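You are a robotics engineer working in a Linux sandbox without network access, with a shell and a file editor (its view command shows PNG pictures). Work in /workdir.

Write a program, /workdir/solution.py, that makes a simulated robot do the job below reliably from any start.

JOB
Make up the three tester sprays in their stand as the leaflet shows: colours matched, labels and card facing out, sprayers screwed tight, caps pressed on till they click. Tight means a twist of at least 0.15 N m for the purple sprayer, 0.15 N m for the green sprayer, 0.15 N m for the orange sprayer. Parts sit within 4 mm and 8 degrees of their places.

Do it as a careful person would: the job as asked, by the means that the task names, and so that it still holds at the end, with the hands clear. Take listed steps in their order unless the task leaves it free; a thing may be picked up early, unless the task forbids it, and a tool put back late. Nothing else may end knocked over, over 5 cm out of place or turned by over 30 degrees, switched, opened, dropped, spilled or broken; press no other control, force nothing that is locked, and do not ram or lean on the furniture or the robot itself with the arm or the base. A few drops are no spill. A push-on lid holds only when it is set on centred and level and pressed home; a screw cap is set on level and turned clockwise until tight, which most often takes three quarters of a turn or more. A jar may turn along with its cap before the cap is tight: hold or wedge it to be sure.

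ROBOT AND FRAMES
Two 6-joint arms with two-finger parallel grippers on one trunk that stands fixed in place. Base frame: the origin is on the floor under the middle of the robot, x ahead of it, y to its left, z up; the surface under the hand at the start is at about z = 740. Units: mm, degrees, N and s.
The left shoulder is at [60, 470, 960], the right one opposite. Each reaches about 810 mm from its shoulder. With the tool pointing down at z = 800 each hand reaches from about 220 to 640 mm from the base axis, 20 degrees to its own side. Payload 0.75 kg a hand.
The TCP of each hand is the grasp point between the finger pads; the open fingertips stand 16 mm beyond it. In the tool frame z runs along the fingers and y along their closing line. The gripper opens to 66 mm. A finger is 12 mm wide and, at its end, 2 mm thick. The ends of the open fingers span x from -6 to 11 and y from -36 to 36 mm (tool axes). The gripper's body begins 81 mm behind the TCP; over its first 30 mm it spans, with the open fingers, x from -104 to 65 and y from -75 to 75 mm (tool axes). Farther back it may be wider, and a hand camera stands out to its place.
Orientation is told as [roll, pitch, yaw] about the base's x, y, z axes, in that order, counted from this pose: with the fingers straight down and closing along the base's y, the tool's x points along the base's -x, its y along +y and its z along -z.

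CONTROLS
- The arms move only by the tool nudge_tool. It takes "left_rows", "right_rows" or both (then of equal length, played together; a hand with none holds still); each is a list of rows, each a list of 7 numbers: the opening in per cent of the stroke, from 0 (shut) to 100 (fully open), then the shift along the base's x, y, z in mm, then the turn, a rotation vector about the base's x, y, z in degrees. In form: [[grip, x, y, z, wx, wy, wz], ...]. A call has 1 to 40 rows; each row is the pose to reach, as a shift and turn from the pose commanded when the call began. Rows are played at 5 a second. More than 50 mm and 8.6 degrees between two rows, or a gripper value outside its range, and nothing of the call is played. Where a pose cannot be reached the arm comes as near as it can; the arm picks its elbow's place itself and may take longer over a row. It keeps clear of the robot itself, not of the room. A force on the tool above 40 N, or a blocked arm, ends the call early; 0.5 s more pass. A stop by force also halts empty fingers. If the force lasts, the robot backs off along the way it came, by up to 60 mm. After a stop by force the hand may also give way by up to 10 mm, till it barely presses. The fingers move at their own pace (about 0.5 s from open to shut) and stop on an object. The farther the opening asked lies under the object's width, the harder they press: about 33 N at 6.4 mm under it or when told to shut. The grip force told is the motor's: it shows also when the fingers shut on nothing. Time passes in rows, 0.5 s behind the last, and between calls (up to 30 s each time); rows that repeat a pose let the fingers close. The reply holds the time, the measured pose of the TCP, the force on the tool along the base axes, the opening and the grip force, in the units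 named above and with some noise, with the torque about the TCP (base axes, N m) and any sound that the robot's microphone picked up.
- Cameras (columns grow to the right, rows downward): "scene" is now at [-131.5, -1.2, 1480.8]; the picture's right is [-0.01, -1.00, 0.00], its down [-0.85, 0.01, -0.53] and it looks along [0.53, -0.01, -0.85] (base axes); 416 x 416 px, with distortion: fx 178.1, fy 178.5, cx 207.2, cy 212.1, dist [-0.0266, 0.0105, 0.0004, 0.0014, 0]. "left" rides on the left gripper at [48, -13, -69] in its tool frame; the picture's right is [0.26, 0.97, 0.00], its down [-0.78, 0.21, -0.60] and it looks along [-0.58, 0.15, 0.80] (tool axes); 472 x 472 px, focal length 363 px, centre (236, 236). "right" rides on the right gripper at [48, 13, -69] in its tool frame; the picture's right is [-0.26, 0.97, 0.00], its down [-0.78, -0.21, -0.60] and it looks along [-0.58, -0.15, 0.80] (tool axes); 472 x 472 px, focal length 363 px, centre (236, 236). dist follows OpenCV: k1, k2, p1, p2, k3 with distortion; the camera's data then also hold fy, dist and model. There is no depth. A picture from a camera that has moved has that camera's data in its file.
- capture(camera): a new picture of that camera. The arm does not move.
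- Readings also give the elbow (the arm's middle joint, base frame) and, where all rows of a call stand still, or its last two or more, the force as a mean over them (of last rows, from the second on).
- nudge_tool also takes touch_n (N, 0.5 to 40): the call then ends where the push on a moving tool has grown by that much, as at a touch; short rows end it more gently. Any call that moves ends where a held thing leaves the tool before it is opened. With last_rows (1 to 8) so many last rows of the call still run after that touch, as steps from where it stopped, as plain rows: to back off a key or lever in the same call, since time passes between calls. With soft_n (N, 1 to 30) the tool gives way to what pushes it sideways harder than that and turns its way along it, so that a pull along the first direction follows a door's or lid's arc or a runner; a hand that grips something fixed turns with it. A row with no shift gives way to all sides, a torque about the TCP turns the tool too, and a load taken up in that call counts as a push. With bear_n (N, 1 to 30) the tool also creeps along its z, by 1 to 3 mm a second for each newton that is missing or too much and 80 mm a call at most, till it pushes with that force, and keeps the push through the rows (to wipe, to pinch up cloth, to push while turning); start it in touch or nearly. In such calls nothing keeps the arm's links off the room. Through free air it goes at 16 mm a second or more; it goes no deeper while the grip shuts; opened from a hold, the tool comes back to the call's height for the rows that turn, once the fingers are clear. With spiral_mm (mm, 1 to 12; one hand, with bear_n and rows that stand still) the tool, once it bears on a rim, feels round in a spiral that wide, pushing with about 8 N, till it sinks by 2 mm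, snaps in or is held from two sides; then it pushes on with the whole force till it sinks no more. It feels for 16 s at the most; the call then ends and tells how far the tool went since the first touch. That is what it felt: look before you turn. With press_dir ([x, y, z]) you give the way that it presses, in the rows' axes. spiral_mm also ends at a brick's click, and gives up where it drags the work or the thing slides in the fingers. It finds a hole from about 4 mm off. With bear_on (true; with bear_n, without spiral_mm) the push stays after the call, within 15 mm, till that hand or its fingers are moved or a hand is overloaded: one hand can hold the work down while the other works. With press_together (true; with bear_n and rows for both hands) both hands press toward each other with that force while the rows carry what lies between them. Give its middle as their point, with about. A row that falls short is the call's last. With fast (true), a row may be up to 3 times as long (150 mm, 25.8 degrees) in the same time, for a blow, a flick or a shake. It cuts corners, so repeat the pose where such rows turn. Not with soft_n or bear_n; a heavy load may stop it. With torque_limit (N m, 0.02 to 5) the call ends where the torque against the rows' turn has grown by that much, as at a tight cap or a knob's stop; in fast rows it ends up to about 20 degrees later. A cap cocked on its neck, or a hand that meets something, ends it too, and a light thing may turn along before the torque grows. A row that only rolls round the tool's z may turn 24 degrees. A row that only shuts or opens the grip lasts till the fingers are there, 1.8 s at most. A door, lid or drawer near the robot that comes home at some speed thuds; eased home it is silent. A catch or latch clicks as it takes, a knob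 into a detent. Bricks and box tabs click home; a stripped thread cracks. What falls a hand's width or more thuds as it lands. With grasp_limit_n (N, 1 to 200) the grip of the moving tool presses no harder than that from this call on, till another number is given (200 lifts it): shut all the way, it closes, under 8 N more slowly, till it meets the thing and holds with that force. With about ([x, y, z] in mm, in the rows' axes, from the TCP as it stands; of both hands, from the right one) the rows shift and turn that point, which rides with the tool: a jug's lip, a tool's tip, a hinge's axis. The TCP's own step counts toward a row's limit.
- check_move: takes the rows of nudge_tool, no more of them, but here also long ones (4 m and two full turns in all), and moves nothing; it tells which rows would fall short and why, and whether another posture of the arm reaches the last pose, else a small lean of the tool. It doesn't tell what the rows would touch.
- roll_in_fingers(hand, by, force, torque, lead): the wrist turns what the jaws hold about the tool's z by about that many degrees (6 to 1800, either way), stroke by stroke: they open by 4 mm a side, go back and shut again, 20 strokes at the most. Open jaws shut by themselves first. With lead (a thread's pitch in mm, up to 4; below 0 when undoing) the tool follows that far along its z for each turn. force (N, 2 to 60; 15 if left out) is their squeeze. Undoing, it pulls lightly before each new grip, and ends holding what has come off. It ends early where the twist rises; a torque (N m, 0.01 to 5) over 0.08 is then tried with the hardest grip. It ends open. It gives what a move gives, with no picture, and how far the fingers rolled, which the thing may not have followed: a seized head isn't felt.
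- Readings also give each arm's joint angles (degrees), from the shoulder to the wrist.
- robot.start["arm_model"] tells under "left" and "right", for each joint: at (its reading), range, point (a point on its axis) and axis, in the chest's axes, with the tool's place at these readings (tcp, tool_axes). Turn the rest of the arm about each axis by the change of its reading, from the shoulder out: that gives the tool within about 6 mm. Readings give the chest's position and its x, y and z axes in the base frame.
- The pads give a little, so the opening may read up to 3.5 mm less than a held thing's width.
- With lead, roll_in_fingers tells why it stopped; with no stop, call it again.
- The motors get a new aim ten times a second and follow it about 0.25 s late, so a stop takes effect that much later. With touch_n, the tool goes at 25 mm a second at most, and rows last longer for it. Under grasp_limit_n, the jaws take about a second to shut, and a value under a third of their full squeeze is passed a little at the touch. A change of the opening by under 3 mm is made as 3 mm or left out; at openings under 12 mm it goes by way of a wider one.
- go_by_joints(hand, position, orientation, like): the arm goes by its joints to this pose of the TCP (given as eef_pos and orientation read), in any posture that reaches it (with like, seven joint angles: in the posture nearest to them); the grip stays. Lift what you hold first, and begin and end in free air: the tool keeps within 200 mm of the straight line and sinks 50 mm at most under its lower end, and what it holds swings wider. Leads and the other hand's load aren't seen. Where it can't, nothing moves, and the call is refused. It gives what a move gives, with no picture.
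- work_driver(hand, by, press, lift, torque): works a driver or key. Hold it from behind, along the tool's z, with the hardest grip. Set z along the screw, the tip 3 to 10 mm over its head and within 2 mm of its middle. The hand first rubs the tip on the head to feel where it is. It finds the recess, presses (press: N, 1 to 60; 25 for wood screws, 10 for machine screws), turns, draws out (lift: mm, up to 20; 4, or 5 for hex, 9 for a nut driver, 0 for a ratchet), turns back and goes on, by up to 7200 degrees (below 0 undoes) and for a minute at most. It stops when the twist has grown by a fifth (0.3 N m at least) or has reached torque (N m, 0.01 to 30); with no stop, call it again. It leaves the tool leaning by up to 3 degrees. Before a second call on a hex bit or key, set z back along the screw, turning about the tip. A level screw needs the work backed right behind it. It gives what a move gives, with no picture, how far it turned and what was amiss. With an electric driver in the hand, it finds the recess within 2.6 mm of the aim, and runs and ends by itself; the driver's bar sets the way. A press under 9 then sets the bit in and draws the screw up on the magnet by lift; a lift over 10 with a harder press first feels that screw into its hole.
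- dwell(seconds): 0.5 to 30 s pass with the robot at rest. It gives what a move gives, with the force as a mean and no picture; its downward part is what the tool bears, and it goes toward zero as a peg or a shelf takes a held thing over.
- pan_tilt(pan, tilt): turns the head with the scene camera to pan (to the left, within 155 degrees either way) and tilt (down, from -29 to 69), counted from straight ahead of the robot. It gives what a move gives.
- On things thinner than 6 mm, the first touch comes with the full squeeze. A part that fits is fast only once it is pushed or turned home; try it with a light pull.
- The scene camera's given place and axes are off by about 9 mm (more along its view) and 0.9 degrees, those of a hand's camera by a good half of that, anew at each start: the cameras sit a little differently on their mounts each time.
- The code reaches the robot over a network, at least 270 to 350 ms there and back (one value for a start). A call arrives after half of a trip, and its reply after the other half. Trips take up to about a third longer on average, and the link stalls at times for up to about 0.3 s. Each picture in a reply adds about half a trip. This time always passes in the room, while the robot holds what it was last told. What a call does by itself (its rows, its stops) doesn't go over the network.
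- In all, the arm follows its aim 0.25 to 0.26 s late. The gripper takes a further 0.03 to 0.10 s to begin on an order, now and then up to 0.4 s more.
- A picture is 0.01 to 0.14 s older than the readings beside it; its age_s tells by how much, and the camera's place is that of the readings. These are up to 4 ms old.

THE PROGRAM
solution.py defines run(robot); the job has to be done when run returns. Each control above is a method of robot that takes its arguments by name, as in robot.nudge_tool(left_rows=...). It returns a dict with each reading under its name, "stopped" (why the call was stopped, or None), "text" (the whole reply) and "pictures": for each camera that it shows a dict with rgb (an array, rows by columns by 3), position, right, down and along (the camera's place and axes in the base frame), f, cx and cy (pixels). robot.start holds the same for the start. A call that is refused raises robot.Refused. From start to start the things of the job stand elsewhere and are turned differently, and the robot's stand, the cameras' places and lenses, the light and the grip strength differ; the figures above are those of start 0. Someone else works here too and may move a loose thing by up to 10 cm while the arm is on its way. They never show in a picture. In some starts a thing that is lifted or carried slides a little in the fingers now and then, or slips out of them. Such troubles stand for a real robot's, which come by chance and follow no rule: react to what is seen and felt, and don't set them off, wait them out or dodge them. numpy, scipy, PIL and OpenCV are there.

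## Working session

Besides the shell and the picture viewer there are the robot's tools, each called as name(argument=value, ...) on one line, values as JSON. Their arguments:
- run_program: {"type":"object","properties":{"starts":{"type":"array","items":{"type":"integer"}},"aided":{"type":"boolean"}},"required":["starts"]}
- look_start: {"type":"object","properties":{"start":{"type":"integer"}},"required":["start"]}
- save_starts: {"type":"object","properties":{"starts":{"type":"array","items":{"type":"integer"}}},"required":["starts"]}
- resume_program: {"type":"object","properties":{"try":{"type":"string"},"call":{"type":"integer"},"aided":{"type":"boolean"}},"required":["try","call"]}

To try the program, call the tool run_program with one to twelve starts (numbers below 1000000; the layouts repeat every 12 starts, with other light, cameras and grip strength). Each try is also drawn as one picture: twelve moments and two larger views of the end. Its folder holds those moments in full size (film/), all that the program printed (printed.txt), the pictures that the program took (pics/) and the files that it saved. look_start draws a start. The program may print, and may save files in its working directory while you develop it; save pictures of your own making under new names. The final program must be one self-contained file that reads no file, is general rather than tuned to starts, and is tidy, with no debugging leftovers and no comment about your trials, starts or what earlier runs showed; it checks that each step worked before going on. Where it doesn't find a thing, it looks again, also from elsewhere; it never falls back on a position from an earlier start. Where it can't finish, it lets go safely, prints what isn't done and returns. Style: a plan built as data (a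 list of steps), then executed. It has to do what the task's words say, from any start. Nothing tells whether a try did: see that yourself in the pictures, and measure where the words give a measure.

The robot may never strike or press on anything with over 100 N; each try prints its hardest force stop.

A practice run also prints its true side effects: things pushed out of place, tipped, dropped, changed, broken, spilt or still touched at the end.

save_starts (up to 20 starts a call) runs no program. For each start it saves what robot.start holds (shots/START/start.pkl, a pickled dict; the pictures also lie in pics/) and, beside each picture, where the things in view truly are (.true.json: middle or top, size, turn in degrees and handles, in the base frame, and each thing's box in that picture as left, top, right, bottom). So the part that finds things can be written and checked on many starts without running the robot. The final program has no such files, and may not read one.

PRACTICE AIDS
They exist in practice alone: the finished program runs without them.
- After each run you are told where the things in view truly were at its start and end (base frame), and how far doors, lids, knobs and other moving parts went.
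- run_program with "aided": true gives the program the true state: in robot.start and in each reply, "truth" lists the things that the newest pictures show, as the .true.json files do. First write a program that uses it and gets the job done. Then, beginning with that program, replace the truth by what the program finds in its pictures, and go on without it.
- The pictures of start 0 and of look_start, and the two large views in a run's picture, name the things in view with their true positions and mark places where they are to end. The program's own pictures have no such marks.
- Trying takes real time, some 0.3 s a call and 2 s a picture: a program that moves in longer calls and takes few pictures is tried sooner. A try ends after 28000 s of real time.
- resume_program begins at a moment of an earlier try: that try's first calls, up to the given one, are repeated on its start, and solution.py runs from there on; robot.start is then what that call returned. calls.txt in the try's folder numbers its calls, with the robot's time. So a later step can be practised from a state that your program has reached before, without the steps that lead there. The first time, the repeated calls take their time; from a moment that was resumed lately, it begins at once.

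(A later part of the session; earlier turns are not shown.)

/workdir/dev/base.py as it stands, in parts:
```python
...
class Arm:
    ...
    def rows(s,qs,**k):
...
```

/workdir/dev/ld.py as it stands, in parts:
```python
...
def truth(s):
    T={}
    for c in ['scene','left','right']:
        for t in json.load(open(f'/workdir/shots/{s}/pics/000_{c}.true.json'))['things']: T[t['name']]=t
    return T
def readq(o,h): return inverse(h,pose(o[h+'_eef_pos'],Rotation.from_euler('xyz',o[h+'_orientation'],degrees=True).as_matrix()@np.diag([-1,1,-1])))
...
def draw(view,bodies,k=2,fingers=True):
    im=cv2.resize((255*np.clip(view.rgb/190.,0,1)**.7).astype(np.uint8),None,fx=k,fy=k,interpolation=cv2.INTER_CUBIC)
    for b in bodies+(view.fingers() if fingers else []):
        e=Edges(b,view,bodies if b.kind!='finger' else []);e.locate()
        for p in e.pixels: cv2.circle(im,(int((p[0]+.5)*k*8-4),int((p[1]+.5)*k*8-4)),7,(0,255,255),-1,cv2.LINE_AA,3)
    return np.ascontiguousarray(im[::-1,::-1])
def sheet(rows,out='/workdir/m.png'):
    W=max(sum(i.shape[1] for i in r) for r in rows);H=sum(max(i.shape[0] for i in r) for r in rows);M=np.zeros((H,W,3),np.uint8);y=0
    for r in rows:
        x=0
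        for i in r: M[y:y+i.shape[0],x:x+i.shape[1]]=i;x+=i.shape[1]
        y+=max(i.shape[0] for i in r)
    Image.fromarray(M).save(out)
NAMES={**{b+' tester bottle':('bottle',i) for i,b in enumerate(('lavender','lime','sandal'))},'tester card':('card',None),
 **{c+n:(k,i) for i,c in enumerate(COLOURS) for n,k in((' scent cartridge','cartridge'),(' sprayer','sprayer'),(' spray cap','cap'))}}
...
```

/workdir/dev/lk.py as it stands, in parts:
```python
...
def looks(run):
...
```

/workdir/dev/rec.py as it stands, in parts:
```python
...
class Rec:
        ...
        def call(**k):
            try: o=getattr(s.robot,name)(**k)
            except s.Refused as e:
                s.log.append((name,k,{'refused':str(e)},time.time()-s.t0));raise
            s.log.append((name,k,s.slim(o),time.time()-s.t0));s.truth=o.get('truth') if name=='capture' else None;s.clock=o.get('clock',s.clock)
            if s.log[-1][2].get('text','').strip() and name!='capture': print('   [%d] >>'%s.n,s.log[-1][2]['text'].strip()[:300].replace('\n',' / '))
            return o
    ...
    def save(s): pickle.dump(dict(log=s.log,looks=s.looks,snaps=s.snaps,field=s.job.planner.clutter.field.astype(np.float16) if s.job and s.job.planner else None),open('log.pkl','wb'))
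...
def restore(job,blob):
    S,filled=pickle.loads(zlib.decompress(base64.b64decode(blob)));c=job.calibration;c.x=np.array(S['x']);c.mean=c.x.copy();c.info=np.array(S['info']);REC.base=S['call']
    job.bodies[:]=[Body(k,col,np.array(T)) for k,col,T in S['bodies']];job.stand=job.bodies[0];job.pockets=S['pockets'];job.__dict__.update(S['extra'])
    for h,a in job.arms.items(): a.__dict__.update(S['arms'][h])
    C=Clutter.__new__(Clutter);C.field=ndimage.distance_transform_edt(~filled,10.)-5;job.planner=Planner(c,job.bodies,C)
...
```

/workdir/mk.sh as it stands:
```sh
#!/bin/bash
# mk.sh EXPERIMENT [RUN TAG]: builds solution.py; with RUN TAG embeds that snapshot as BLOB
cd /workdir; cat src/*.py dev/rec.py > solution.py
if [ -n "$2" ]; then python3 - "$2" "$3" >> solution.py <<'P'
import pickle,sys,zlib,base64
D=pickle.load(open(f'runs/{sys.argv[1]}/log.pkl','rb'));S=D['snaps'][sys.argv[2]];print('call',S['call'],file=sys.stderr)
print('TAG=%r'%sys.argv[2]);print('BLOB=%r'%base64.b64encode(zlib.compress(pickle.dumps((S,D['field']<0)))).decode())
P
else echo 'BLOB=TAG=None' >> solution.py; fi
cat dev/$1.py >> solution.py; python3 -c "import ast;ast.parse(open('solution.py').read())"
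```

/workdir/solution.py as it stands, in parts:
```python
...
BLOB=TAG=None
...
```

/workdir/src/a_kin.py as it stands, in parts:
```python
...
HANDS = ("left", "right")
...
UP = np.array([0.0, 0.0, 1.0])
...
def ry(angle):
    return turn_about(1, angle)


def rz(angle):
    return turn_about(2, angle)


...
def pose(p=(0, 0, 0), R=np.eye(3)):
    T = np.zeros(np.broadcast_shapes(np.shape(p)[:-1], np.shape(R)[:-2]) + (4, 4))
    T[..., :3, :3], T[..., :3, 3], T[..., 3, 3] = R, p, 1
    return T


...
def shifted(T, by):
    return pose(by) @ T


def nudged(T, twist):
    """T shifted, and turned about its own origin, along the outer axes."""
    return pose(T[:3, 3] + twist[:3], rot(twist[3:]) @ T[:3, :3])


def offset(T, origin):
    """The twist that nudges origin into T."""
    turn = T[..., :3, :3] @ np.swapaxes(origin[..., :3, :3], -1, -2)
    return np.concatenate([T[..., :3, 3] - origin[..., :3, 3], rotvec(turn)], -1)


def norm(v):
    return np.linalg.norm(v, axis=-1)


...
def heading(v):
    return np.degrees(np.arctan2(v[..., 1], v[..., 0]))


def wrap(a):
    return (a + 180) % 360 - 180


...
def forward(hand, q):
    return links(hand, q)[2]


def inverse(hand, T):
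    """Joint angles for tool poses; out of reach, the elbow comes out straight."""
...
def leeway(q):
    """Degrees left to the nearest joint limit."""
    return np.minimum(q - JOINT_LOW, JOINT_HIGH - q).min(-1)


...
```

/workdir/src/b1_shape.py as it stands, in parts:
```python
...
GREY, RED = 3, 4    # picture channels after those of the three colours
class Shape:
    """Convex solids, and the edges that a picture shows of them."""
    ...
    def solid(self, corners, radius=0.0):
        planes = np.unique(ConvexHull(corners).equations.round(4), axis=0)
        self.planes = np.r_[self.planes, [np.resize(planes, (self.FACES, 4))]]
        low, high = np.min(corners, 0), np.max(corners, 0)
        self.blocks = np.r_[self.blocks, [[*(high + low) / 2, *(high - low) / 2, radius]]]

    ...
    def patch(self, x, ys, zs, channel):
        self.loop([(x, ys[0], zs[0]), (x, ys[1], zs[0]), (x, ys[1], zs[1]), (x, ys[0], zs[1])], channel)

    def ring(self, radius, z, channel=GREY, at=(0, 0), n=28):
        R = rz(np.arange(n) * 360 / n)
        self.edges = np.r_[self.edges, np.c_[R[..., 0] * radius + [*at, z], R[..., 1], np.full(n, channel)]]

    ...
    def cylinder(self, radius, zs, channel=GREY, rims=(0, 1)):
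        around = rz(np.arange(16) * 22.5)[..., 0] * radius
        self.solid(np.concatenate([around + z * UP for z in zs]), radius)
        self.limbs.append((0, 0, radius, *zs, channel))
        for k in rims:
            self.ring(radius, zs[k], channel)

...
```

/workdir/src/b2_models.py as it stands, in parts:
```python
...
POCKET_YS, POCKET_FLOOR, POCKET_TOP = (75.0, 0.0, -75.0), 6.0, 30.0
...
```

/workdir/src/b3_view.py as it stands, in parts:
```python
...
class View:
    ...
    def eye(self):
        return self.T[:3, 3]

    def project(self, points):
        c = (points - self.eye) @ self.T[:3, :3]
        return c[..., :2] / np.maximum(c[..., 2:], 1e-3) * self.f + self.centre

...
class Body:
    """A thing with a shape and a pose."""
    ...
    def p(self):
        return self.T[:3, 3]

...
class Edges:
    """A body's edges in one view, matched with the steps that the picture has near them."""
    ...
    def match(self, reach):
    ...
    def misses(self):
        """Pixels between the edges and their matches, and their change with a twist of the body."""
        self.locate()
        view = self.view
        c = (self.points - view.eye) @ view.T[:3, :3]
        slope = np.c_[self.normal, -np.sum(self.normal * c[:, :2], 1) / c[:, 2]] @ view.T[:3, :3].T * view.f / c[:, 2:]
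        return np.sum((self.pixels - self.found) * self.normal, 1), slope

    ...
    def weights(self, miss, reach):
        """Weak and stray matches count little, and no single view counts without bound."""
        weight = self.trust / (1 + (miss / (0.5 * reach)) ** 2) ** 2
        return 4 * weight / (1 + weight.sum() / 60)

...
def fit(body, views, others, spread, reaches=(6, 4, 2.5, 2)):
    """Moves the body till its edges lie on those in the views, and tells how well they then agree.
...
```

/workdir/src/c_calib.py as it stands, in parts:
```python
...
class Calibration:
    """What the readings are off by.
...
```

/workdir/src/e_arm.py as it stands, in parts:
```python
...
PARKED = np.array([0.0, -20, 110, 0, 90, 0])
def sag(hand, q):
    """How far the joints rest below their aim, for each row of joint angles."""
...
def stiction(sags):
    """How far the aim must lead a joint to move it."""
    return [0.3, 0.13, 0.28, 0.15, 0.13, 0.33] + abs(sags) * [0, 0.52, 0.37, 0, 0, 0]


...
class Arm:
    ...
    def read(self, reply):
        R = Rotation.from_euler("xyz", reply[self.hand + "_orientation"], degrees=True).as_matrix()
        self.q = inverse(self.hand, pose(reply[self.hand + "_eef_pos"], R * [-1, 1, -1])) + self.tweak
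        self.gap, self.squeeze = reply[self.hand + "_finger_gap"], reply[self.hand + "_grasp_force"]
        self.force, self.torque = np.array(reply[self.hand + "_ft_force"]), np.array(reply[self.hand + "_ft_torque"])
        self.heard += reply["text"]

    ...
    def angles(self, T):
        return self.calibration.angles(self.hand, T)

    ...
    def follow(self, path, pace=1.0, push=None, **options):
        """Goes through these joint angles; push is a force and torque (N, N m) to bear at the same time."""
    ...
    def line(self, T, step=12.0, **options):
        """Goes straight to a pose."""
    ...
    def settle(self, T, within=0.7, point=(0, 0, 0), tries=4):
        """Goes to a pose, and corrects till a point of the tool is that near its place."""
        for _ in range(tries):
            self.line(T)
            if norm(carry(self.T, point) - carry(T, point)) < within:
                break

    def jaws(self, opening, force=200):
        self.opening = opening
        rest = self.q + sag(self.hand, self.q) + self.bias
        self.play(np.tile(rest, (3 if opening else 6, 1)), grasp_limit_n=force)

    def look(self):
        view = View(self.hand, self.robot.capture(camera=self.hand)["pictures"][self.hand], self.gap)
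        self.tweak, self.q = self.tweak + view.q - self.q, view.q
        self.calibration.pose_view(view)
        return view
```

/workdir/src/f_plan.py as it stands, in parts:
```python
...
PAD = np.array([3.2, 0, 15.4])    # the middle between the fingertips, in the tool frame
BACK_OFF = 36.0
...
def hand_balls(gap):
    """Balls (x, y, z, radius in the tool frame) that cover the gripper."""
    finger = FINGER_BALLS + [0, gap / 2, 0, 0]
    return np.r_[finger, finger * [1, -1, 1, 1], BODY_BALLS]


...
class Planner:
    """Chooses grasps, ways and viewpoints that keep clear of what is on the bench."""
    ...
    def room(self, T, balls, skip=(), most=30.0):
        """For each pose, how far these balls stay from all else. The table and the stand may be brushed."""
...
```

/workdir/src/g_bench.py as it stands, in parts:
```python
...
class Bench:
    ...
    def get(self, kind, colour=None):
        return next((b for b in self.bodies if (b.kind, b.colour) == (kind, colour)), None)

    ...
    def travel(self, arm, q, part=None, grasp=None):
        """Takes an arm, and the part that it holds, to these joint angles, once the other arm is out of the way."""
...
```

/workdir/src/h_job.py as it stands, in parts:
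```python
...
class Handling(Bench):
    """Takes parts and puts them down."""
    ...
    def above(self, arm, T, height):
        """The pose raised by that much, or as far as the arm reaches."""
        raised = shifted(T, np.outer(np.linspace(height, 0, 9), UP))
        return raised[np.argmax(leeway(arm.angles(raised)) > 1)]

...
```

View /workdir/m.png

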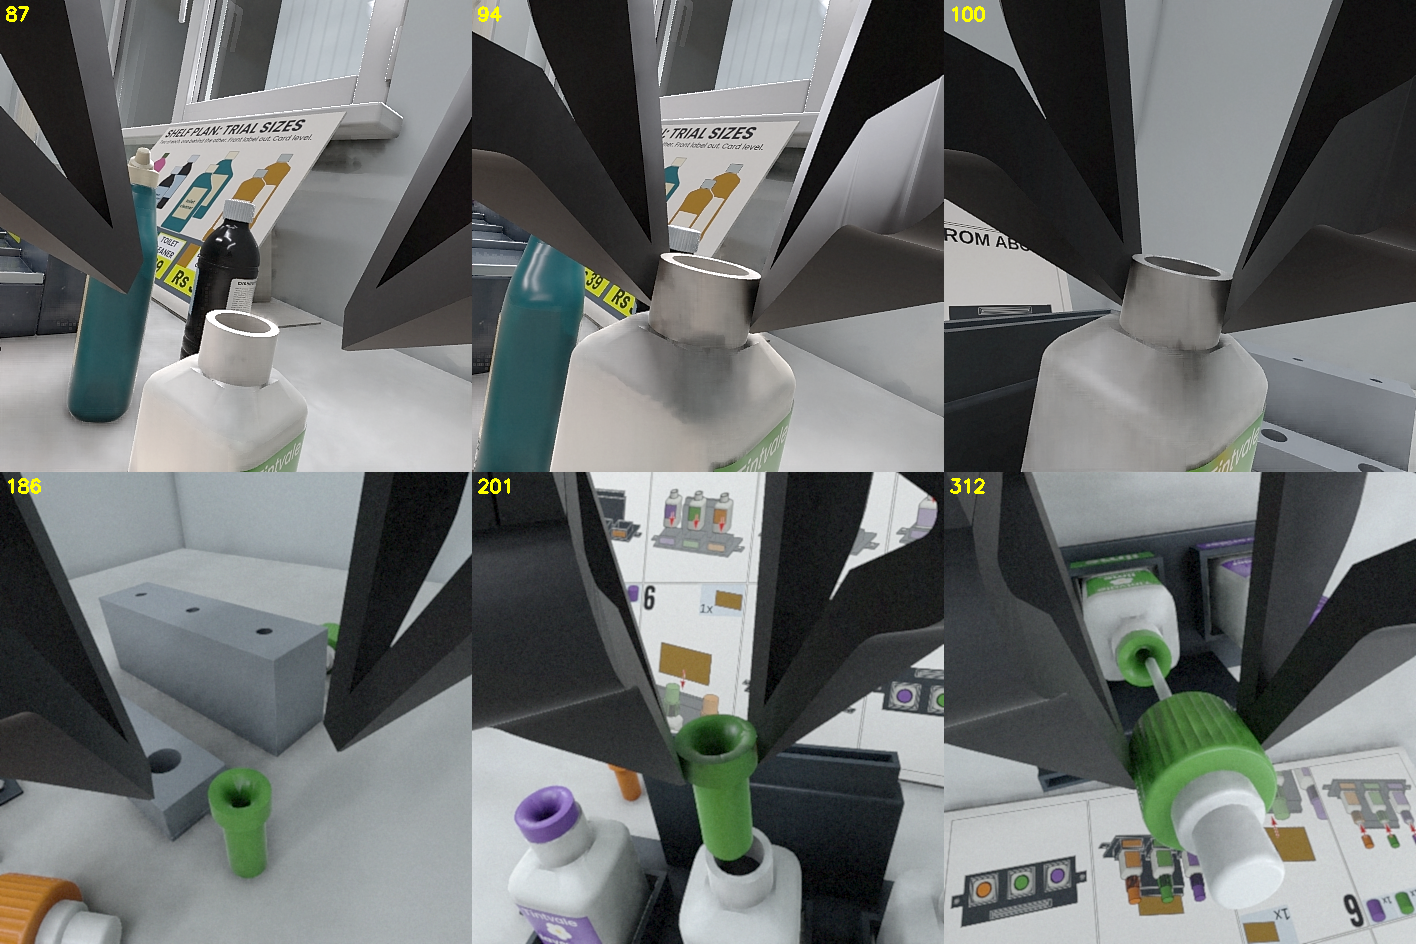

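```bash
cd /workdir
cat > dev/strokes.py <<'P'
exec(open('/workdir/dev/ld.py').read())
class NoC:
    def distance(s,p): return 700-p[:,0]+(p[:,2]-740)*.42
for sx,sy in((550,-60),(500,-60),(500,-110),(500,-160),(500,-210)):
    st=Body('stand',None,pose([sx,sy,740]));B=[st,Body('foot',None,pose([sx-100,sy,740])),Body('card',None,pose([sx-100,sy,745]))]
    B+=[Body('bottle',c,pose([sx,sy+POCKET_YS[c],746])) for c in range(3)];S=[Body('sprayer',c,pose([sx,sy+POCKET_YS[c],829])) for c in range(3)];B+=S
    P=Planner(Calibration(),B,NoC())
    for s in S:
        out=[]
        for h in HANDS:
            for lean in(0,10,20,30,40,50,60,-20,-30,-40,-50,-60):
                az=np.arange(-180,180,5.)
                T=s.T@pose(R=rz(az))@pose(12*UP,ry(180-lean))@pose(6*UP-PAD)
                q=P.calibration.angles(h,T);ok=(leeway(q)>3)&(P.room(T,hand_balls(42),[s])>3)
                runs=[len(list(g)) for k,g in itertools.groupby(np.r_[ok,ok]) if k]
                if runs: out.append(f'{h[0]}{lean}:{5*min(72,max(runs))-5}')
        print(sx,sy,s.colour,' '.join(out))
P
python3 dev/strokes.py
```

```text
550 -60 0 l30:75 l40:95 l50:40 l60:40 l-30:30 l-40:40 l-50:40 l-60:40 r30:40 r40:25 r50:30 r60:30 r-30:15 r-40:25 r-50:30 r-60:30
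550 -60 1 l40:0 l50:10 l60:15 l-40:0 l-50:10 l-60:15 r20:90 r30:120 r40:55 r50:50 r60:50 r-20:40 r-30:50 r-40:50 r-50:45 r-60:50
550 -60 2 r0:105 r10:180 r20:170 r30:170 r40:150 r50:65 r60:70 r-20:75 r-30:75 r-40:75 r-50:60 r-60:70
500 -60 0 l20:105 l30:120 l40:130 l50:50 l60:60 l-20:45 l-30:55 l-40:60 l-50:50 l-60:60 r20:55 r30:95 r40:40 r50:40 r60:40 r-20:20 r-30:35 r-40:35 r-50:40 r-60:40
500 -60 1 l30:40 l40:20 l50:25 l60:25 l-30:15 l-40:20 l-50:25 l-60:25 r10:155 r20:155 r30:155 r40:70 r50:60 r60:60 r-20:70 r-30:70 r-40:60 r-50:60 r-60:60
500 -60 2 r0:325 r10:325 r20:245 r30:215 r40:85 r50:80 r60:80 r-20:105 r-30:100 r-40:85 r-50:80 r-60:80
500 -110 0 l30:75 l40:95 l50:40 l60:40 l-30:30 l-40:40 l-50:40 l-60:40 r10:80 r20:130 r30:140 r40:60 r50:55 r60:55 r-20:55 r-30:60 r-40:55 r-50:55 r-60:50
500 -110 1 l50:0 l60:5 l-50:0 l-60:5 r0:330 r10:280 r20:215 r30:195 r40:65 r50:55 r60:60 r-20:95 r-30:70 r-40:60 r-50:55 r-60:60
500 -110 2 r0:330 r10:325 r20:325 r30:255 r40:95 r50:90 r60:85 r-20:150 r-30:120 r-40:95 r-50:95 r-60:90
500 -160 0 l40:50 l50:70 l60:25 l-40:20 l-50:30 l-60:25 r0:330 r10:210 r20:185 r30:175 r40:80 r50:65 r60:65 r-20:80 r-30:80 r-40:75 r-50:65 r-60:65
500 -160 1 r0:330 r10:330 r20:285 r30:230 r40:55 r50:55 r60:55 r-20:125 r-30:70 r-40:50 r-50:55 r-60:55
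500 -160 2 r0:330 r10:325 r20:325 r30:315 r40:110 r50:110 r60:95 r-20:340 r-30:140 r-40:110 r-50:105 r-60:95
500 -210 0 l60:10 l-50:0 l-60:10 r0:325 r10:325 r20:245 r30:215 r40:85 r50:80 r60:80 r-20:105 r-30:100 r-40:85 r-50:80 r-60:80
500 -210 1 r0:330 r10:330 r20:325 r30:280 r40:50 r50:55 r60:50 r-20:340 r-30:70 r-40:45 r-50:55 r-60:50
500 -210 2 r0:325 r10:325 r20:325 r30:325 r40:125 r50:120 r60:105 r-20:340 r-30:185 r-40:125 r-50:115 r-60:100
```

```bash
cd /workdir && cat > dev/e5.py <<'P'
def tr(name):
    o=REC.log[-1][2]
    for t in o.get('truth',[]):
        if t['name']==name: return f"{t['centre']} y{t['yaw']:.0f} t{t['tilt']}"
def run(robot):
  r=Rec(robot)
  try:
    j=r.job=Handling(r);restore(j,BLOB)
    c=2;s=j.get('sprayer',c);s.T=pose(s.p);arm=j.arms['right'];lean=20
    az=np.arange(-180,540,5.);G=lambda a:s.T@pose(R=rz(a))@pose(12*UP,ry(180-lean))@pose(6*UP-PAD)
    q=arm.angles(G(az));ok=(leeway(q)>6)&(j.planner.room(G(az),hand_balls(44),[s])>3)
    lab,n=ndimage.label(ok);best=max(range(1,n+1),key=lambda k:(lab==k).sum());hi=az[lab==best].max()-15;lo=max(az[lab==best].min()+15,hi-120);print(hi,lo)
    j.travel(arm,arm.angles(j.above(arm,G(hi)@pose(-BACK_OFF*UP),30)));arm.line(G(hi)@pose(-BACK_OFF*UP));arm.look();arm.opening=44;arm.settle(G(hi),1)
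    for k in range(6):
        arm.jaws(0,200);print('grip',arm.gap,arm.squeeze,tr('orange sprayer'),tr('sandal tester bottle'))
        if k==0: arm.look()
        for a in np.arange(hi-20,lo-1,-20):
            arm.follow(arm.angles(shifted(G(np.arange(a+15,a-1,-5)),-1.0*UP)))
            print(r.n,a,'off',offset(arm.T,G(a)),'F',arm.force,'Tz %.2f'%arm.torque[2],arm.gap,tr('orange sprayer'),tr('sandal tester bottle'))
        if 'crack' in arm.heard: break
        arm.jaws(44);arm.follow(arm.angles(G(np.arange(a,hi+1,5))));arm.settle(G(hi),1)
    arm.jaws(44);arm.look()
  except Exception: traceback.print_exc(file=__import__('sys').stdout)
  finally: r.save()
P
./mk.sh e5 011_start24 sprayer2
```

```text
call 351
```

resume_program(try="011_start24", call=351, aided=true)

```text
start 24: the program ran to its end; ended at 812 s after 88 calls; force stops 0; side effects: none; picture: runs/012_start24/film.png
truly, at the start (base frame, mm): lavender tester bottle middle [491.0, 128.0, 786.0], turned -134.0 degrees; lime tester bottle middle [613.0, 231.0, 786.0], turned 11.0 degrees; green scent cartridge middle [434.0, -247.0, 762.0], turned 145.0 degrees; sandal tester bottle middle [399.0, 222.0, 786.0], turned 84.0 degrees; orange scent cartridge middle [649.0, 50.0, 762.0], turned -148.0 degrees; tester card middle [449.0, -60.0, 772.0], turned -90.0 degrees; purple sprayer middle [381.0, -147.0, 756.0], turned -90.0 degrees; purple spray cap middle [428.0, 46.0, 752.0], turned -85.0 degrees; green sprayer middle [507.0, -419.0, 756.0], turned 109.0 degrees; green spray cap middle [332.0, 37.0, 752.0], turned 60.0 degrees; orange sprayer middle [481.0, -164.0, 756.0], turned -145.0 degrees; orange spray cap middle [311.0, -34.0, 752.0], turned -178.0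 degrees; trial floor cleaner bottle middle [465.0, 360.0, 813.0], turned -55.0 degrees; trial bathroom cleaner bottle middle [545.0, 360.0, 813.0], turned 80.0 degrees
truly, at the end (base frame, mm): lavender tester bottle middle [551.0, 16.0, 792.0], turned -90.0 degrees; lime tester bottle middle [550.0, -59.0, 792.0], turned -90.0 degrees; sandal tester bottle middle [550.0, -135.0, 792.0], turned -93.0 degrees; orange scent cartridge middle [550.0, -136.0, 824.0], turned 128.0 degrees; tester card middle [449.0, -60.0, 772.0], turned -90.0 degrees; purple sprayer middle [551.0, 16.0, 824.0], turned -166.0 degrees; purple spray cap middle [428.0, 46.0, 752.0], turned -85.0 degrees; green sprayer middle [550.0, -59.0, 824.0], turned -179.0 degrees; green spray cap middle [332.0, 37.0, 752.0], turned 60.0 degrees; orange sprayer middle [550.0, -135.0, 819.0], turned 4.0 degrees; orange spray cap middle [311.0, -34.0, 752.0], turned -178.0 degrees; tester leaflet middle [807.0, -26.0, 873.0], turned -97.0 degrees; trial floor cleaner bottle middle [465.0, 360.0, 813.0], turned -55.0 degrees; trial toilet cleaner price card middle [452.0, 492.0, 770.0], turned -90.0 degrees; trial floor cleaner price card middle [452.0, 584.0, 770.0], turned -90.0 degrees; trial bathroom cleaner bottle middle [545.0, 360.0, 813.0], turned 80.0 degrees
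 [550.0, -134.0, 792.0] y-93 t0
399 60.0 off [-0.6 -0.2 -1.1 -0.  -0.   0.2] F [4.1 2.2 0.1] Tz 0.06 29.0 [550.0, -134.0, 821.0] y166 t0 [550.0, -135.0, 792.0] y-93 t0
400 40.0 off [-1.3 -0.  -1.3 -0.  -0.1 -0.1] F [3.4 1.4 1.3] Tz 0.03 29.0 [550.0, -135.0, 821.0] y146 t0 [550.0, -135.0, 792.0] y-94 t0
401 20.0 off [-0.7  0.5 -1.4  0.1  0.2 -0. ] F [-4.  -3.4  0.7] Tz 0.05 29.0 [550.0, -135.0, 820.0] y126 t0 [550.0, -135.0, 792.0] y-93 t0
402 0.0 off [-0.6  1.3 -1.4 -0.   0.2  0.2] F [-4.7 -2.7  0.8] Tz 0.06 29.0 [550.0, -135.0, 820.0] y106 t0 [550.0, -135.0, 792.0] y-94 t0
403 -20.0 off [-1.1  1.5 -1.7  0.2 -0.2  0.1] F [-4.  -2.6  1.3] Tz 0.05 29.0 [550.0, -135.0, 820.0] y86 t0 [550.0, -135.0, 792.0] y-94 t0
grip 29.5 31.8 [551.0, -135.0, 820.0] y86 t0 [550.0, -135.0, 792.0] y-93 t0
412 80.0 off [ 0.6 -1.2  0.3  0.  -0.4  0.1] F [4.8 2.3 0.5] Tz 0.03 29.5 [550.0, -135.0, 820.0] y66 t0 [550.0, -135.0, 792.0] y-94 t0
413 60.0 off [ 0.7 -1.3  0.2  0.1  0.1 -0. ] F [2.9 2.6 0.6] Tz 0.06 29.5 [551.0, -135.0, 820.0] y46 t1 [551.0, -135.0, 792.0] y-93 t1
414 40.0 off [-0.2 -0.9  0.   0.1 -0.2 -0.1] F [2.8 0.6 1.3] Tz 0.02 29.5 [551.0, -135.0, 820.0] y26 t1 [550.0, -135.0, 792.0] y-93 t1
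415 20.0 off [-0.1  0.4 -0.1 -0.2 -0.3  1.1] F [-5.  -4.2  2.8] Tz 0.48 29.5 [551.0, -135.0, 820.0] y8 t1 [550.0, -135.0, 792.0] y-94 t1
416 0.0 off [-0.   0.9 -0.5  0.1 -0.2  0.2] F [-3.9 -2.7  1.6] Tz 0.27 30.0 [550.0, -135.0, 819.0] y5 t0 [550.0, -135.0, 792.0] y-94 t0
417 -20.0 off [-0.5  1.7 -0.6 -0.2 -0.3  0.5] F [-3.5 -3.   1.3] Tz 0.40 30.0 [550.0, -135.0, 819.0] y5 t0 [550.0, -135.0, 792.0] y-94 t0
grip 30.0 32.1 [549.0, -135.0, 820.0] y5 t0 [550.0, -135.0, 792.0] y-93 t0
425 80.0 off [ 0.   0.1  0.1  0.2 -0.   0.6] F [3.5 1.8 1.2] Tz 0.47 29.5 [550.0, -135.0, 820.0] y5 t0 [550.0, -135.0, 792.0] y-94 t0
426 60.0 off [ 0.5  1.7 -0.4  0.  -0.3  0.2] F [4.5 3.  1.1] Tz 0.25 30.0 [550.0, -135.0, 820.0] y4 t1 [550.0, -135.0, 792.0] y-94 t1
427 40.0 off [ 1.3  1.8 -0.9  0.  -0.6  0.7] F [5.1 3.3 0.7] Tz 0.49 29.8 [550.0, -135.0, 819.0] y4 t0 [550.0, -135.0, 792.0] y-94 t0
428 20.0 off [-0.   1.3 -1.5 -0.2  0.3  0.3] F [-3.5 -3.   0.5] Tz 0.35 29.2 [550.0, -135.0, 819.0] y4 t0 [550.0, -135.0, 792.0] y-94 t0
429 0.0 off [-1.2  0.7 -1.2 -0.  -0.1  0. ] F [-3.1 -2.7  1.2] Tz 0.27 29.8 [549.0, -135.0, 820.0] y3 t1 [550.0, -135.0, 792.0] y-94 t1
430 -20.0 off [-1.6  1.9 -2.2 -0.2  0.1  0.7] F [-3.6 -3.3  0.5] Tz 0.47 29.5 [550.0, -135.0, 820.0] y3 t0 [550.0, -135.0, 792.0] y-94 t0
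```

```bash
cd /workdir && sed 's/\.0,/,/g;s/\.0\]/]/g' runs/012_start24/printed.txt | cut -c1-150 | head -32; tail -n 9 runs/012_start24/printed.txt | cut -c1-170; ls runs/012_start24 runs/012_start24/pics | tail -12
```

```text
100.0 -20.0
grip 29.0 32.0 [551, -135, 824] y-157 t0 [551, -135, 792] y-91 t0
359 80.0 off [ 0.6  0.7 -1.   0.1 -0.2  0.2] F [ 4.8  3.8 -0.8] Tz 0.08 29.0 [550, -135, 824] y-176 t0 [550, -135, 792] y-94 t0
360 60.0 off [ 0.8  0.5 -0.9  0.  -0.1 -0. ] F [ 4.3  2.5 -1.1] Tz 0.05 29.0 [550, -135, 824] y164 t0 [550, -135, 793] y-94 t0
361 40.0 off [ 0.6  0.6 -0.6 -0.  -0.1  0. ] F [ 4.7  2.6 -2.2] Tz 0.03 29.0 [550, -135, 824] y144 t0 [550, -135, 793] y-94 t0
362 20.0 off [ 0.1  0.2 -0.2  0.1 -0.3 -0.2] F [-2.5 -2.4 -0.4] Tz 0.09 29.0 [550, -135, 825] y124 t1 [550, -135, 794] y-94 t0
363 0.0 off [ 0.3 -0.5  0.1  0.4  0.  -0.1] F [-2.  -2.4 -0.9] Tz 0.07 29.0 [550, -136, 825] y104 t1 [550, -135, 794] y-93 t1
364 -20.0 off [-0.   0.6 -1.  -0.  -0.2  0.2] F [-3.5 -3.4  0.1] Tz 0.03 29.0 [549, -135, 824] y84 t1 [550, -135, 793] y-94 t1
grip 29.0 32.2 [549, -135, 823] y86 t1 [549, -135, 793] y-92 t1
373 80.0 off [-0.3  1.1  0.7 -0.1  0.1  0.2] F [3.5 1.6 1.5] Tz 0.02 29.0 [550, -134, 823] y66 t1 [550, -134, 792] y-92 t1
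374 60.0 off [-1.   1.4  0.2 -0.  -0.2  0.2] F [3.6 2.4 1.4] Tz 0.04 29.0 [549, -134, 823] y46 t1 [550, -134, 792] y-92 t1
375 40.0 off [-1.1  1.  -0.   0.3 -0.3  0.2] F [2.5 2.1 1. ] Tz 0.01 29.0 [549, -134, 823] y26 t1 [550, -134, 792] y-93 t1
376 20.0 off [-0.3  1.4 -0.   0.2  0.   0.1] F [-3.8 -1.7  0.9] Tz 0.04 29.0 [550, -134, 822] y6 t1 [550, -134, 792] y-94 t1
377 0.0 off [-0.5  1.5 -0.3  0.2 -0.4  0.2] F [-3.6 -2.1  0.3] Tz 0.09 29.0 [550, -134, 822] y-14 t1 [550, -135, 792] y-94 t0
378 -20.0 off [ 0.4  1.5 -0.4  0.3 -0.   0.1] F [-3.4 -2.1 -0.1] Tz 0.03 29.0 [550, -135, 822] y-35 t0 [550, -135, 792] y-94 t0
grip 29.2 32.4 [550, -135, 822] y-35 t0 [550, -135, 792] y-93 t0
386 80.0 off [ 0.2 -0.8  0.6  0.1 -0.2 -0.2] F [3.1 1.4 1. ] Tz 0.02 29.0 [550, -135, 822] y-55 t0 [550, -135, 792] y-94 t0
387 60.0 off [ 0.3 -0.4  0.5 -0.2  0.1  0.2] F [4.6 1.1 0.9] Tz 0.06 29.0 [550, -135, 822] y-74 t0 [550, -135, 792] y-94 t0
388 40.0 off [-0.1 -0.5  0.4 -0.1  0.1 -0. ] F [2.8 1.6 0.1] Tz 0.01 29.2 [550, -135, 822] y-95 t0 [550, -135, 792] y-94 t0
389 20.0 off [-0.5  0.4  0.3 -0.2  0.1  0.3] F [-4.2 -3.1  3.8] Tz 0.01 29.2 [550, -135, 821] y-115 t0 [550, -135, 792] y-94 t0
390 0.0 off [-0.2  0.7 -0.3 -0.1 -0.1  0.1] F [-4.7 -2.4  2.3] Tz 0.06 29.0 [550, -135, 821] y-135 t0 [550, -135, 792] y-93 t0
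391 -20.0 off [ 0.3  1.3 -0.2 -0.2  0.2  0.3] F [-5.5 -3.6  3.7] Tz 0.03 29.0 [551, -135, 821] y-154 t0 [550, -135, 792] y-93 t0
grip 29.0 31.5 [550, -135, 821] y-155 t1 [550, -135, 792] y-93 t0
398 80.0 off [ 0.2 -0.4 -1.  -0.2  0.2  0.1] F [4.1 2.2 1.1] Tz 0.03 29.0 [550, -134, 821] y-174 t0 [550, -134, 792] y-93 t0
399 60.0 off [-0.6 -0.2 -1.1 -0.  -0.   0.2] F [4.1 2.2 0.1] Tz 0.06 29.0 [550, -134, 821] y166 t0 [550, -135, 792] y-93 t0
400 40.0 off [-1.3 -0.  -1.3 -0.  -0.1 -0.1] F [3.4 1.4 1.3] Tz 0.03 29.0 [550, -135, 821] y146 t0 [550, -135, 792] y-94 t0
401 20.0 off [-0.7  0.5 -1.4  0.1  0.2 -0. ] F [-4.  -3.4  0.7] Tz 0.05 29.0 [550, -135, 820] y126 t0 [550, -135, 792] y-93 t0
402 0.0 off [-0.6  1.3 -1.4 -0.   0.2  0.2] F [-4.7 -2.7  0.8] Tz 0.06 29.0 [550, -135, 820] y106 t0 [550, -135, 792] y-94 t0
403 -20.0 off [-1.1  1.5 -1.7  0.2 -0.2  0.1] F [-4.  -2.6  1.3] Tz 0.05 29.0 [550, -135, 820] y86 t0 [550, -135, 792] y-94 t0
grip 29.5 31.8 [551, -135, 820] y86 t0 [550, -135, 792] y-93 t0
412 80.0 off [ 0.6 -1.2  0.3  0.  -0.4  0.1] F [4.8 2.3 0.5] Tz 0.03 29.5 [550, -135, 820] y66 t0 [550, -135, 792] y-94 t0
413 60.0 off [ 0.7 -1.3  0.2  0.1  0.1 -0. ] F [2.9 2.6 0.6] Tz 0.06 29.5 [551, -135, 820] y46 t1 [551, -135, 792] y-93 t1
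416 0.0 off [-0.   0.9 -0.5  0.1 -0.2  0.2] F [-3.9 -2.7  1.6] Tz 0.27 30.0 [550.0, -135.0, 819.0] y5 t0 [550.0, -135.0, 792.0] y-94 t0
417 -20.0 off [-0.5  1.7 -0.6 -0.2 -0.3  0.5] F [-3.5 -3.   1.3] Tz 0.40 30.0 [550.0, -135.0, 819.0] y5 t0 [550.0, -135.0, 792.0] y-94 t0
grip 30.0 32.1 [549.0, -135.0, 820.0] y5 t0 [550.0, -135.0, 792.0] y-93 t0
425 80.0 off [ 0.   0.1  0.1  0.2 -0.   0.6] F [3.5 1.8 1.2] Tz 0.47 29.5 [550.0, -135.0, 820.0] y5 t0 [550.0, -135.0, 792.0] y-94 t0
426 60.0 off [ 0.5  1.7 -0.4  0.  -0.3  0.2] F [4.5 3.  1.1] Tz 0.25 30.0 [550.0, -135.0, 820.0] y4 t1 [550.0, -135.0, 792.0] y-94 t1
427 40.0 off [ 1.3  1.8 -0.9  0.  -0.6  0.7] F [5.1 3.3 0.7] Tz 0.49 29.8 [550.0, -135.0, 819.0] y4 t0 [550.0, -135.0, 792.0] y-94 t0
428 20.0 off [-0.   1.3 -1.5 -0.2  0.3  0.3] F [-3.5 -3.   0.5] Tz 0.35 29.2 [550.0, -135.0, 819.0] y4 t0 [550.0, -135.0, 792.0] y-94 t0
429 0.0 off [-1.2  0.7 -1.2 -0.  -0.1  0. ] F [-3.1 -2.7  1.2] Tz 0.27 29.8 [549.0, -135.0, 820.0] y3 t1 [550.0, -135.0, 792.0] y-94 t1
430 -20.0 off [-1.6  1.9 -2.2 -0.2  0.1  0.7] F [-3.6 -3.3  0.5] Tz 0.47 29.5 [550.0, -135.0, 820.0] y3 t0 [550.0, -135.0, 792.0] y-94 t0
printed.txt
solution.py

runs/012_start24/pics:
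395_right.json
395_right.png
400_right.json
400_right.png
403_right.json
403_right.png
488_right.json
488_right.png
```

```bash
cd /workdir
cat > dev/track.py <<'P'
exec(open('/workdir/dev/ld.py').read())
def moves(run):
    L=pickle.load(open(f'/workdir/runs/{run}/log.pkl','rb'))['log'];aim={};q={};out={h:[] for h in HANDS}
    for i,(n,k,o,t) in enumerate(L):
        if n=='go_by_joints': aim[k['hand']]=forward(k['hand'],PARKED)
        if n=='nudge_tool' and 'refused' not in o:
            for h in HANDS:
                if h+'_rows' in k:
                    A=inverse(h,np.array([nudged(aim[h],np.array(r[1:])) for r in k[h+'_rows']]));q1=readq(o,h)
                    out[h].append(dict(i=i,aim=A[-1],last=A[-1]-(A[-2] if len(A)>1 else inverse(h,aim[h])),q0=q[h],q=q1,F=np.array(o[h+'_ft_force']),M=np.array(o[h+'_ft_torque']),gap=o[h+'_finger_gap'],sq=o[h+'_grasp_force'],n=len(A)))
                    aim[h]=forward(h,A[-1] if not o['stopped'] else q1+sag(h,q1))
        if 'left_eef_pos' in o: q={h:readq(o,h) for h in HANDS}
    return out
if __name__=='__main__':
  for run in sys.argv[1:]:
    M=moves(run)
    for h in HANDS:
        m=[x for x in M[h] if abs(x['F'][2])<6];e=np.array([x['aim']-x['q']-sag(h,x['q']) for x in m]);last=np.array([x['last'] for x in m]);dq=np.array([x['q']-x['q0'] for x in m]);st=np.array([stiction(sag(h,x['q'])) for x in m])
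        held=np.array([x['sq']>10 for x in m])
        print(run,h,len(m))
        for j in range(6):
            s=''
            for w in(1,-1):
                for big in(1,0):
                    ok=(w*last[:,j]>.1)&(w*dq[:,j]>.1)&((abs(last[:,j])>1)==big);r=(e[:,j]-w*st[:,j])[ok]
                    s+=f' | {w:+d}{"BS"[1-big]} n{ok.sum():3d} {np.median(r):+.2f}±{1.48*np.median(abs(r-np.median(r))):.2f}' if ok.sum() else ' | -'
            print(' j',j,'st %.2f'%st[:,j].mean(),s)
P
python3 dev/track.py 011_start24 011_start36 010_start26 2>&1 | head -36
```

```text
011_start24 left 90
 j 0 st 0.30  | +1B n  7 -0.18±0.24 | +1S n  5 -0.08±0.08 | -1B n  4 +0.13±0.17 | -1S n  7 +0.02±0.08
 j 1 st 0.77  | +1B n 16 +0.06±0.20 | +1S n 19 -0.03±0.11 | -1B n 10 -0.08±0.14 | -1S n 17 -0.05±0.17
 j 2 st 0.48  | +1B n  6 +0.17±0.13 | +1S n 23 +0.01±0.28 | -1B n  9 -0.13±0.54 | -1S n 19 +0.10±0.30
 j 3 st 0.15  | +1B n  9 -0.07±0.42 | +1S n  9 -0.15±0.14 | -1B n  9 -0.19±0.12 | -1S n 17 +0.04±0.19
 j 4 st 0.13  | +1B n 11 -0.10±0.23 | +1S n 18 -0.15±0.17 | -1B n 20 -0.06±0.35 | -1S n 13 +0.11±0.21
 j 5 st 0.33  | +1B n 16 -0.02±0.27 | +1S n  5 -0.22±0.04 | -1B n 14 +0.04±0.20 | -1S n  9 +0.13±0.29
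011_start24 right 165
 j 0 st 0.30  | +1B n  7 -0.23±0.12 | +1S n 16 -0.05±0.10 | -1B n  7 +0.21±0.02 | -1S n  9 -0.11±0.05
 j 1 st 0.77  | +1B n 34 -0.04±0.21 | +1S n 42 -0.04±0.16 | -1B n 15 -0.16±0.14 | -1S n 23 -0.08±0.11
 j 2 st 0.47  | +1B n 18 +0.05±0.39 | +1S n 35 -0.07±0.22 | -1B n 22 +0.01±0.50 | -1S n 31 -0.01±0.19
 j 3 st 0.15  | +1B n 12 +0.16±0.18 | +1S n 24 +0.03±0.20 | -1B n 22 -0.11±0.11 | -1S n 34 +0.06±0.29
 j 4 st 0.13  | +1B n 18 +0.04±0.31 | +1S n 22 -0.16±0.25 | -1B n 33 -0.12±0.27 | -1S n 34 -0.04±0.18
 j 5 st 0.33  | +1B n 26 +0.05±0.29 | +1S n 29 -0.05±0.37 | -1B n 15 -0.01±0.41 | -1S n 22 -0.10±0.40
011_start36 left 95
 j 0 st 0.30  | +1B n  9 -0.11±0.15 | +1S n  5 -0.02±0.10 | -1B n  3 +0.09±0.19 | -1S n 10 -0.04±0.08
 j 1 st 0.76  | +1B n 16 +0.03±0.19 | +1S n 15 -0.03±0.12 | -1B n 11 -0.05±0.07 | -1S n 17 +0.02±0.10
 j 2 st 0.48  | +1B n  8 +0.07±0.21 | +1S n 22 -0.01±0.17 | -1B n 10 -0.19±0.36 | -1S n 20 +0.03±0.22
 j 3 st 0.15  | +1B n 10 -0.03±0.26 | +1S n 11 -0.04±0.16 | -1B n  9 -0.02±0.23 | -1S n 18 +0.03±0.20
 j 4 st 0.13  | +1B n 11 +0.08±0.23 | +1S n 18 -0.04±0.23 | -1B n 16 +0.05±0.22 | -1S n 15 +0.05±0.13
 j 5 st 0.33  | +1B n 18 +0.03±0.27 | +1S n  8 -0.11±0.12 | -1B n 16 -0.13±0.29 | -1S n  8 +0.11±0.19
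011_start36 right 173
 j 0 st 0.30  | +1B n  7 -0.08±0.10 | +1S n 14 -0.01±0.09 | -1B n  7 +0.16±0.21 | -1S n  9 -0.04±0.10
 j 1 st 0.77  | +1B n 40 +0.08±0.11 | +1S n 41 +0.05±0.14 | -1B n 14 +0.01±0.09 | -1S n 25 +0.02±0.16
 j 2 st 0.47  | +1B n 14 -0.09±0.12 | +1S n 44 -0.19±0.24 | -1B n 21 -0.10±0.39 | -1S n 39 -0.02±0.19
 j 3 st 0.15  | +1B n 13 +0.10±0.21 | +1S n 25 +0.00±0.23 | -1B n 21 -0.08±0.19 | -1S n 28 -0.01±0.24
 j 4 st 0.13  | +1B n 20 +0.08±0.24 | +1S n 26 -0.10±0.12 | -1B n 38 +0.00±0.25 | -1S n 33 +0.09±0.30
 j 5 st 0.33  | +1B n 25 +0.07±0.24 | +1S n 25 -0.08±0.25 | -1B n 21 +0.07±0.36 | -1S n 16 -0.04±0.25
010_start26 left 54
 j 0 st 0.30  | +1B n  4 -0.18±0.30 | +1S n  6 -0.05±0.09 | -1B n  3 +0.36±0.00 | -1S n  3 +0.10±0.30
 j 1 st 0.74  | +1B n  8 +0.19±0.29 | +1S n 11 +0.05±0.26 | -1B n  4 -0.15±0.10 | -1S n 12 +0.02±0.17
 j 2 st 0.48  | +1B n  5 +0.39±0.24 | +1S n 14 -0.07±0.30 | -1B n  5 -0.15±0.33 | -1S n 10 -0.07±0.17
 j 3 st 0.15  | +1B n  4 +0.03±0.14 | +1S n  5 +0.01±0.10 | -1B n  2 -0.20±0.14 | -1S n 13 -0.05±0.22
 j 4 st 0.13  | +1B n  9 -0.01±0.21 | +1S n  5 +0.08±0.06 | -1B n 12 -0.17±0.31 | -1S n  9 -0.04±0.35
 j 5 st 0.33  | +1B n  5 +0.09±0.33 | +1S n  7 -0.16±0.32 | -1B n  6 -0.06±0.11 | -1S n  8 +0.11±0.13
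010_start26 right 15
```

```bash
cd /workdir && cat > dev/b1.py <<'P'
exec(open('/workdir/dev/lk.py').read().split("if __name__")[0])
L=looks('011_start36');rows=[[]]
print(L.calls[25:45])
for cs,c in(((85,87),1),((58,60),0)):
    V=[L[k] for k in cs if k in L.calls];b=get(V[-1].bodies,'bottle',c);t=V[-1].truth['bottle',c]
    b.T=pose([*b.p[:2],740],rz(t['yaw']+90));print(fit(b,V,V[-1].bodies,(3,3,2,.01,.01,.01),(10,7,4,2.5,2)),b.middle-t['centre'])
    v=V[-1];im=draw(v,[b],3,False);c0=(472-v.project(b.T[:3,3]+62*UP))*3;x,y=np.clip(c0-330,0,1416-660).astype(int);rows[0].append(im[y:y+660,x:x+660])
sheet(rows)
P
python3 dev/b1.py
```

```text
[58, 60, 69, 71, 75, 82, 85, 87, 94, 97, 100, 107, 110, 112, 119, 122, 125, 131, 136, 138]
0.656032562305541 [-1.65  2.73 -1.14]
0.6031635346834691 [-1.42  2.87  0.82]
```

View /workdir/m.png

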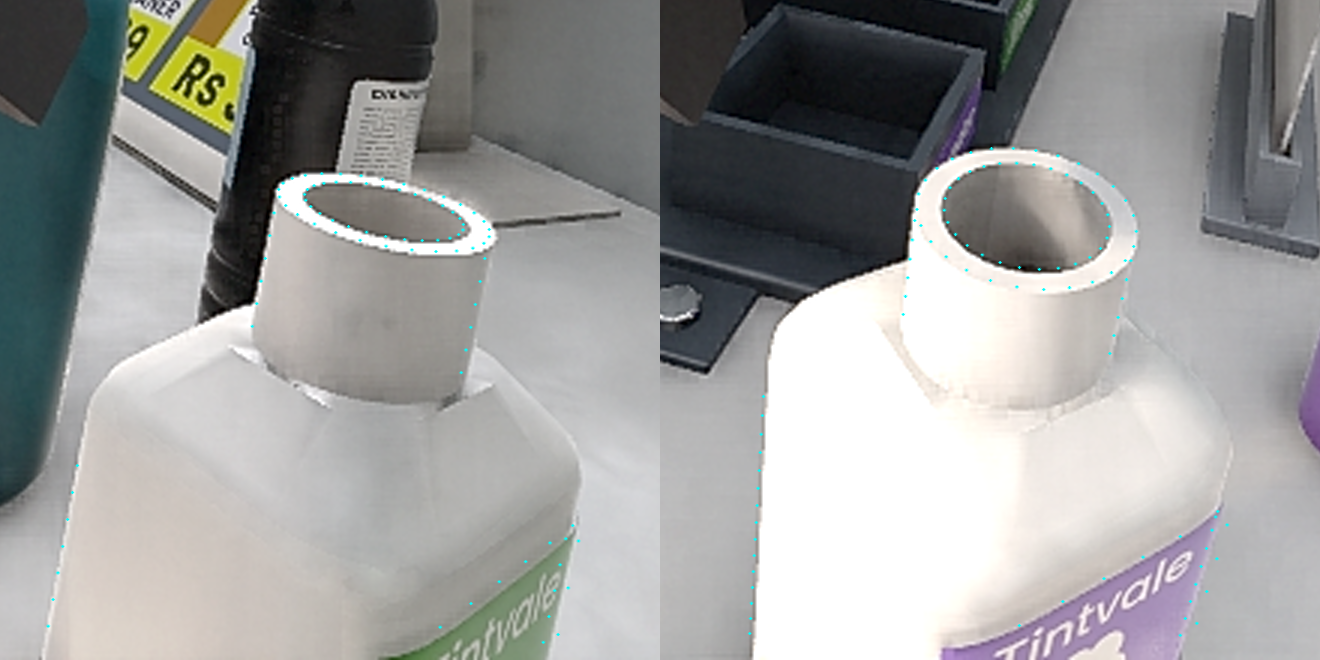

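```bash
cd /workdir && cat > dev/b2.py <<'P'
exec(open('/workdir/dev/lk.py').read().split("if __name__")[0])
from scipy.optimize import least_squares
def shape(colour,p):
    half,corner,lw,lx,z0,z1,rn,rb,nt=p;s=Shape()
    middles=[rz(a)@[half-corner,half-corner,0] for a in(0,90,180,270)]
    s.solid([m+rz(90*k+a)[:,0]*corner+z*UP for k,m in enumerate(middles) for a in(0,30,60,90) for z in(0,71)],corner)
    s.limbs+=[(*m[:2],corner,6,64,GREY) for m in middles];s.cylinder(rn,(75+nt-92,nt),rims=(1,));s.ring(rb,nt);s.patch(-lx,(-lw,lw),(z0,z1),colour);return s
p0=np.array([20.5,7.5,17.2,20.8,26.4,63.4,11,8.3,92]);groups=[]
for run in('011_start36','011_start24','010_start26'):
    L=looks(run);G={}
    for c,l in zip(L.calls,L.D['looks']):
        for t in l['truth'] or []:
            k=NAMES.get(t['name'])
            if k and k[0]=='bottle' and t['tilt']==0 and t['centre'][2] in(786,792) and l['gap']>35 and norm(l['T'][:3,3]-t['centre'])<260 and not any(b[0]=='cartridge' and b[2][2,3]>780 for b in l['bodies']):
                G.setdefault((k[1],tuple(t['centre']),t['yaw']),[]).append(c)
    off=np.array({'011_start36':[-1.3,2.2,0],'011_start24':[-1,1.4,0],'010_start26':[-5,-5.5,0]}[run])
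    for (c,ctr,yaw),cs in G.items():
        if len(cs)<3: continue
        V=[L[k] for k in cs[-7:]];B=[b for b in L[L.calls[25]].bodies if b.kind!='bottle'];b=Body('bottle',c,pose(np.array(ctr)-46*UP+off,rz(yaw+90)),shape(c,p0))
        s=fit(b,V,B,(3,3,1,.01,.01,2),(10,7,4,2.5,2));print(run,c,len(V),'%.2f'%s,b.middle-ctr,'%.1f'%wrap(heading(b.T[:3,0])-90-yaw))
        if s>.4: groups.append((b,V,B,yaw))
p=p0.copy()
for it,reach in enumerate((4,3,3,2.5)):
    E=[[e for e in(Edges(b,v,B) for v in V) if len(e.local)>8] for b,V,B,_ in groups]
    for es in E:
        for e in es: e.match(reach);e.w=np.sqrt(e.weights(e.misses()[0],reach));e.sh=np.zeros(3)
    T0=[g[0].T for g in groups];n=len(e.shown)
    def res(x):
        S={c:shape(c,x[:9]) for c in range(3)};r=[(x[:9]-p0)/[2,3,2,2,2,2,1,1,.01]]
        for k,((b,*_),es) in enumerate(zip(groups,E)):
            d=x[9+4*k:13+4*k];b.shape=S[b.colour];b.T=nudged(T0[k],np.r_[d[:3],0,0,d[3]]);r.append(d/5)
            for e in es: r.append(e.w*e.misses()[0])
        return np.concatenate(r)
    x=np.r_[p,np.zeros(4*len(groups))];r=res(x)
    J=np.array([(res(x+1e-3*d)-r)/1e-3 for d in np.eye(len(x))]).T;x-=np.linalg.lstsq(J,r,rcond=None)[0];p=x[:9];r2=res(x)
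    print(p,r@r,r2@r2)
print([round(wrap(heading(b.T[:3,0])-90-y),1) for b,_,_,y in groups],[round(b.p[2],1) for b,*_ in groups])
P
python3 dev/b2.py 2>&1 | sed 's/np.float64//g' | tail -22
```

```text
011_start24 2 7 0.79 [-1.36  2.12  2.3 ] 2.3
011_start24 0 5 0.63 [-1.65  2.58  0.93] 0.6
011_start24 1 4 0.53 [-0.6   1.5  -0.09] 2.6
011_start24 2 3 0.44 [-0.95  0.8  -0.11] 3.0
011_start24 2 3 0.72 [-1.52  0.92  1.44] 1.9
010_start26 1 3 0.69 [-5.85 -7.24  0.9 ] 0.2
010_start26 2 6 0.52 [-4.55 -5.03  0.43] 1.1
010_start26 0 3 0.32 [-3.83 -3.82 -1.27] 5.3
Traceback (most recent call last):
  File "/workdir/dev/b2.py", line 35, in <module>
    J=np.array([(res(x+1e-3*d)-r)/1e-3 for d in np.eye(len(x))]).T;x-=np.linalg.lstsq(J,r,rcond=None)[0];p=x[:9];r2=res(x)
                                                                                                                    ~~~^^^
  File "/workdir/dev/b2.py", line 32, in res
    for e in es: r.append(e.w*e.misses()[0])
                              ~~~~~~~~^^
  File "/workdir/src/b3_view.py", line 165, in misses
    self.locate()
    ~~~~~~~~~~~^^
  File "/workdir/src/b3_view.py", line 134, in locate
    self.local = self.body.shape.outline(carry(inv(T), view.eye))[self.shown]
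                 ~~~~~~~~~~~~~~~~~~~~~~~~~~~~~~~~~~~~~~~~~~~~~~~~^^^^^^^^^^^^
IndexError: boolean index did not match indexed array along axis 0; size of axis is 250 but size of corresponding boolean axis is 248
```

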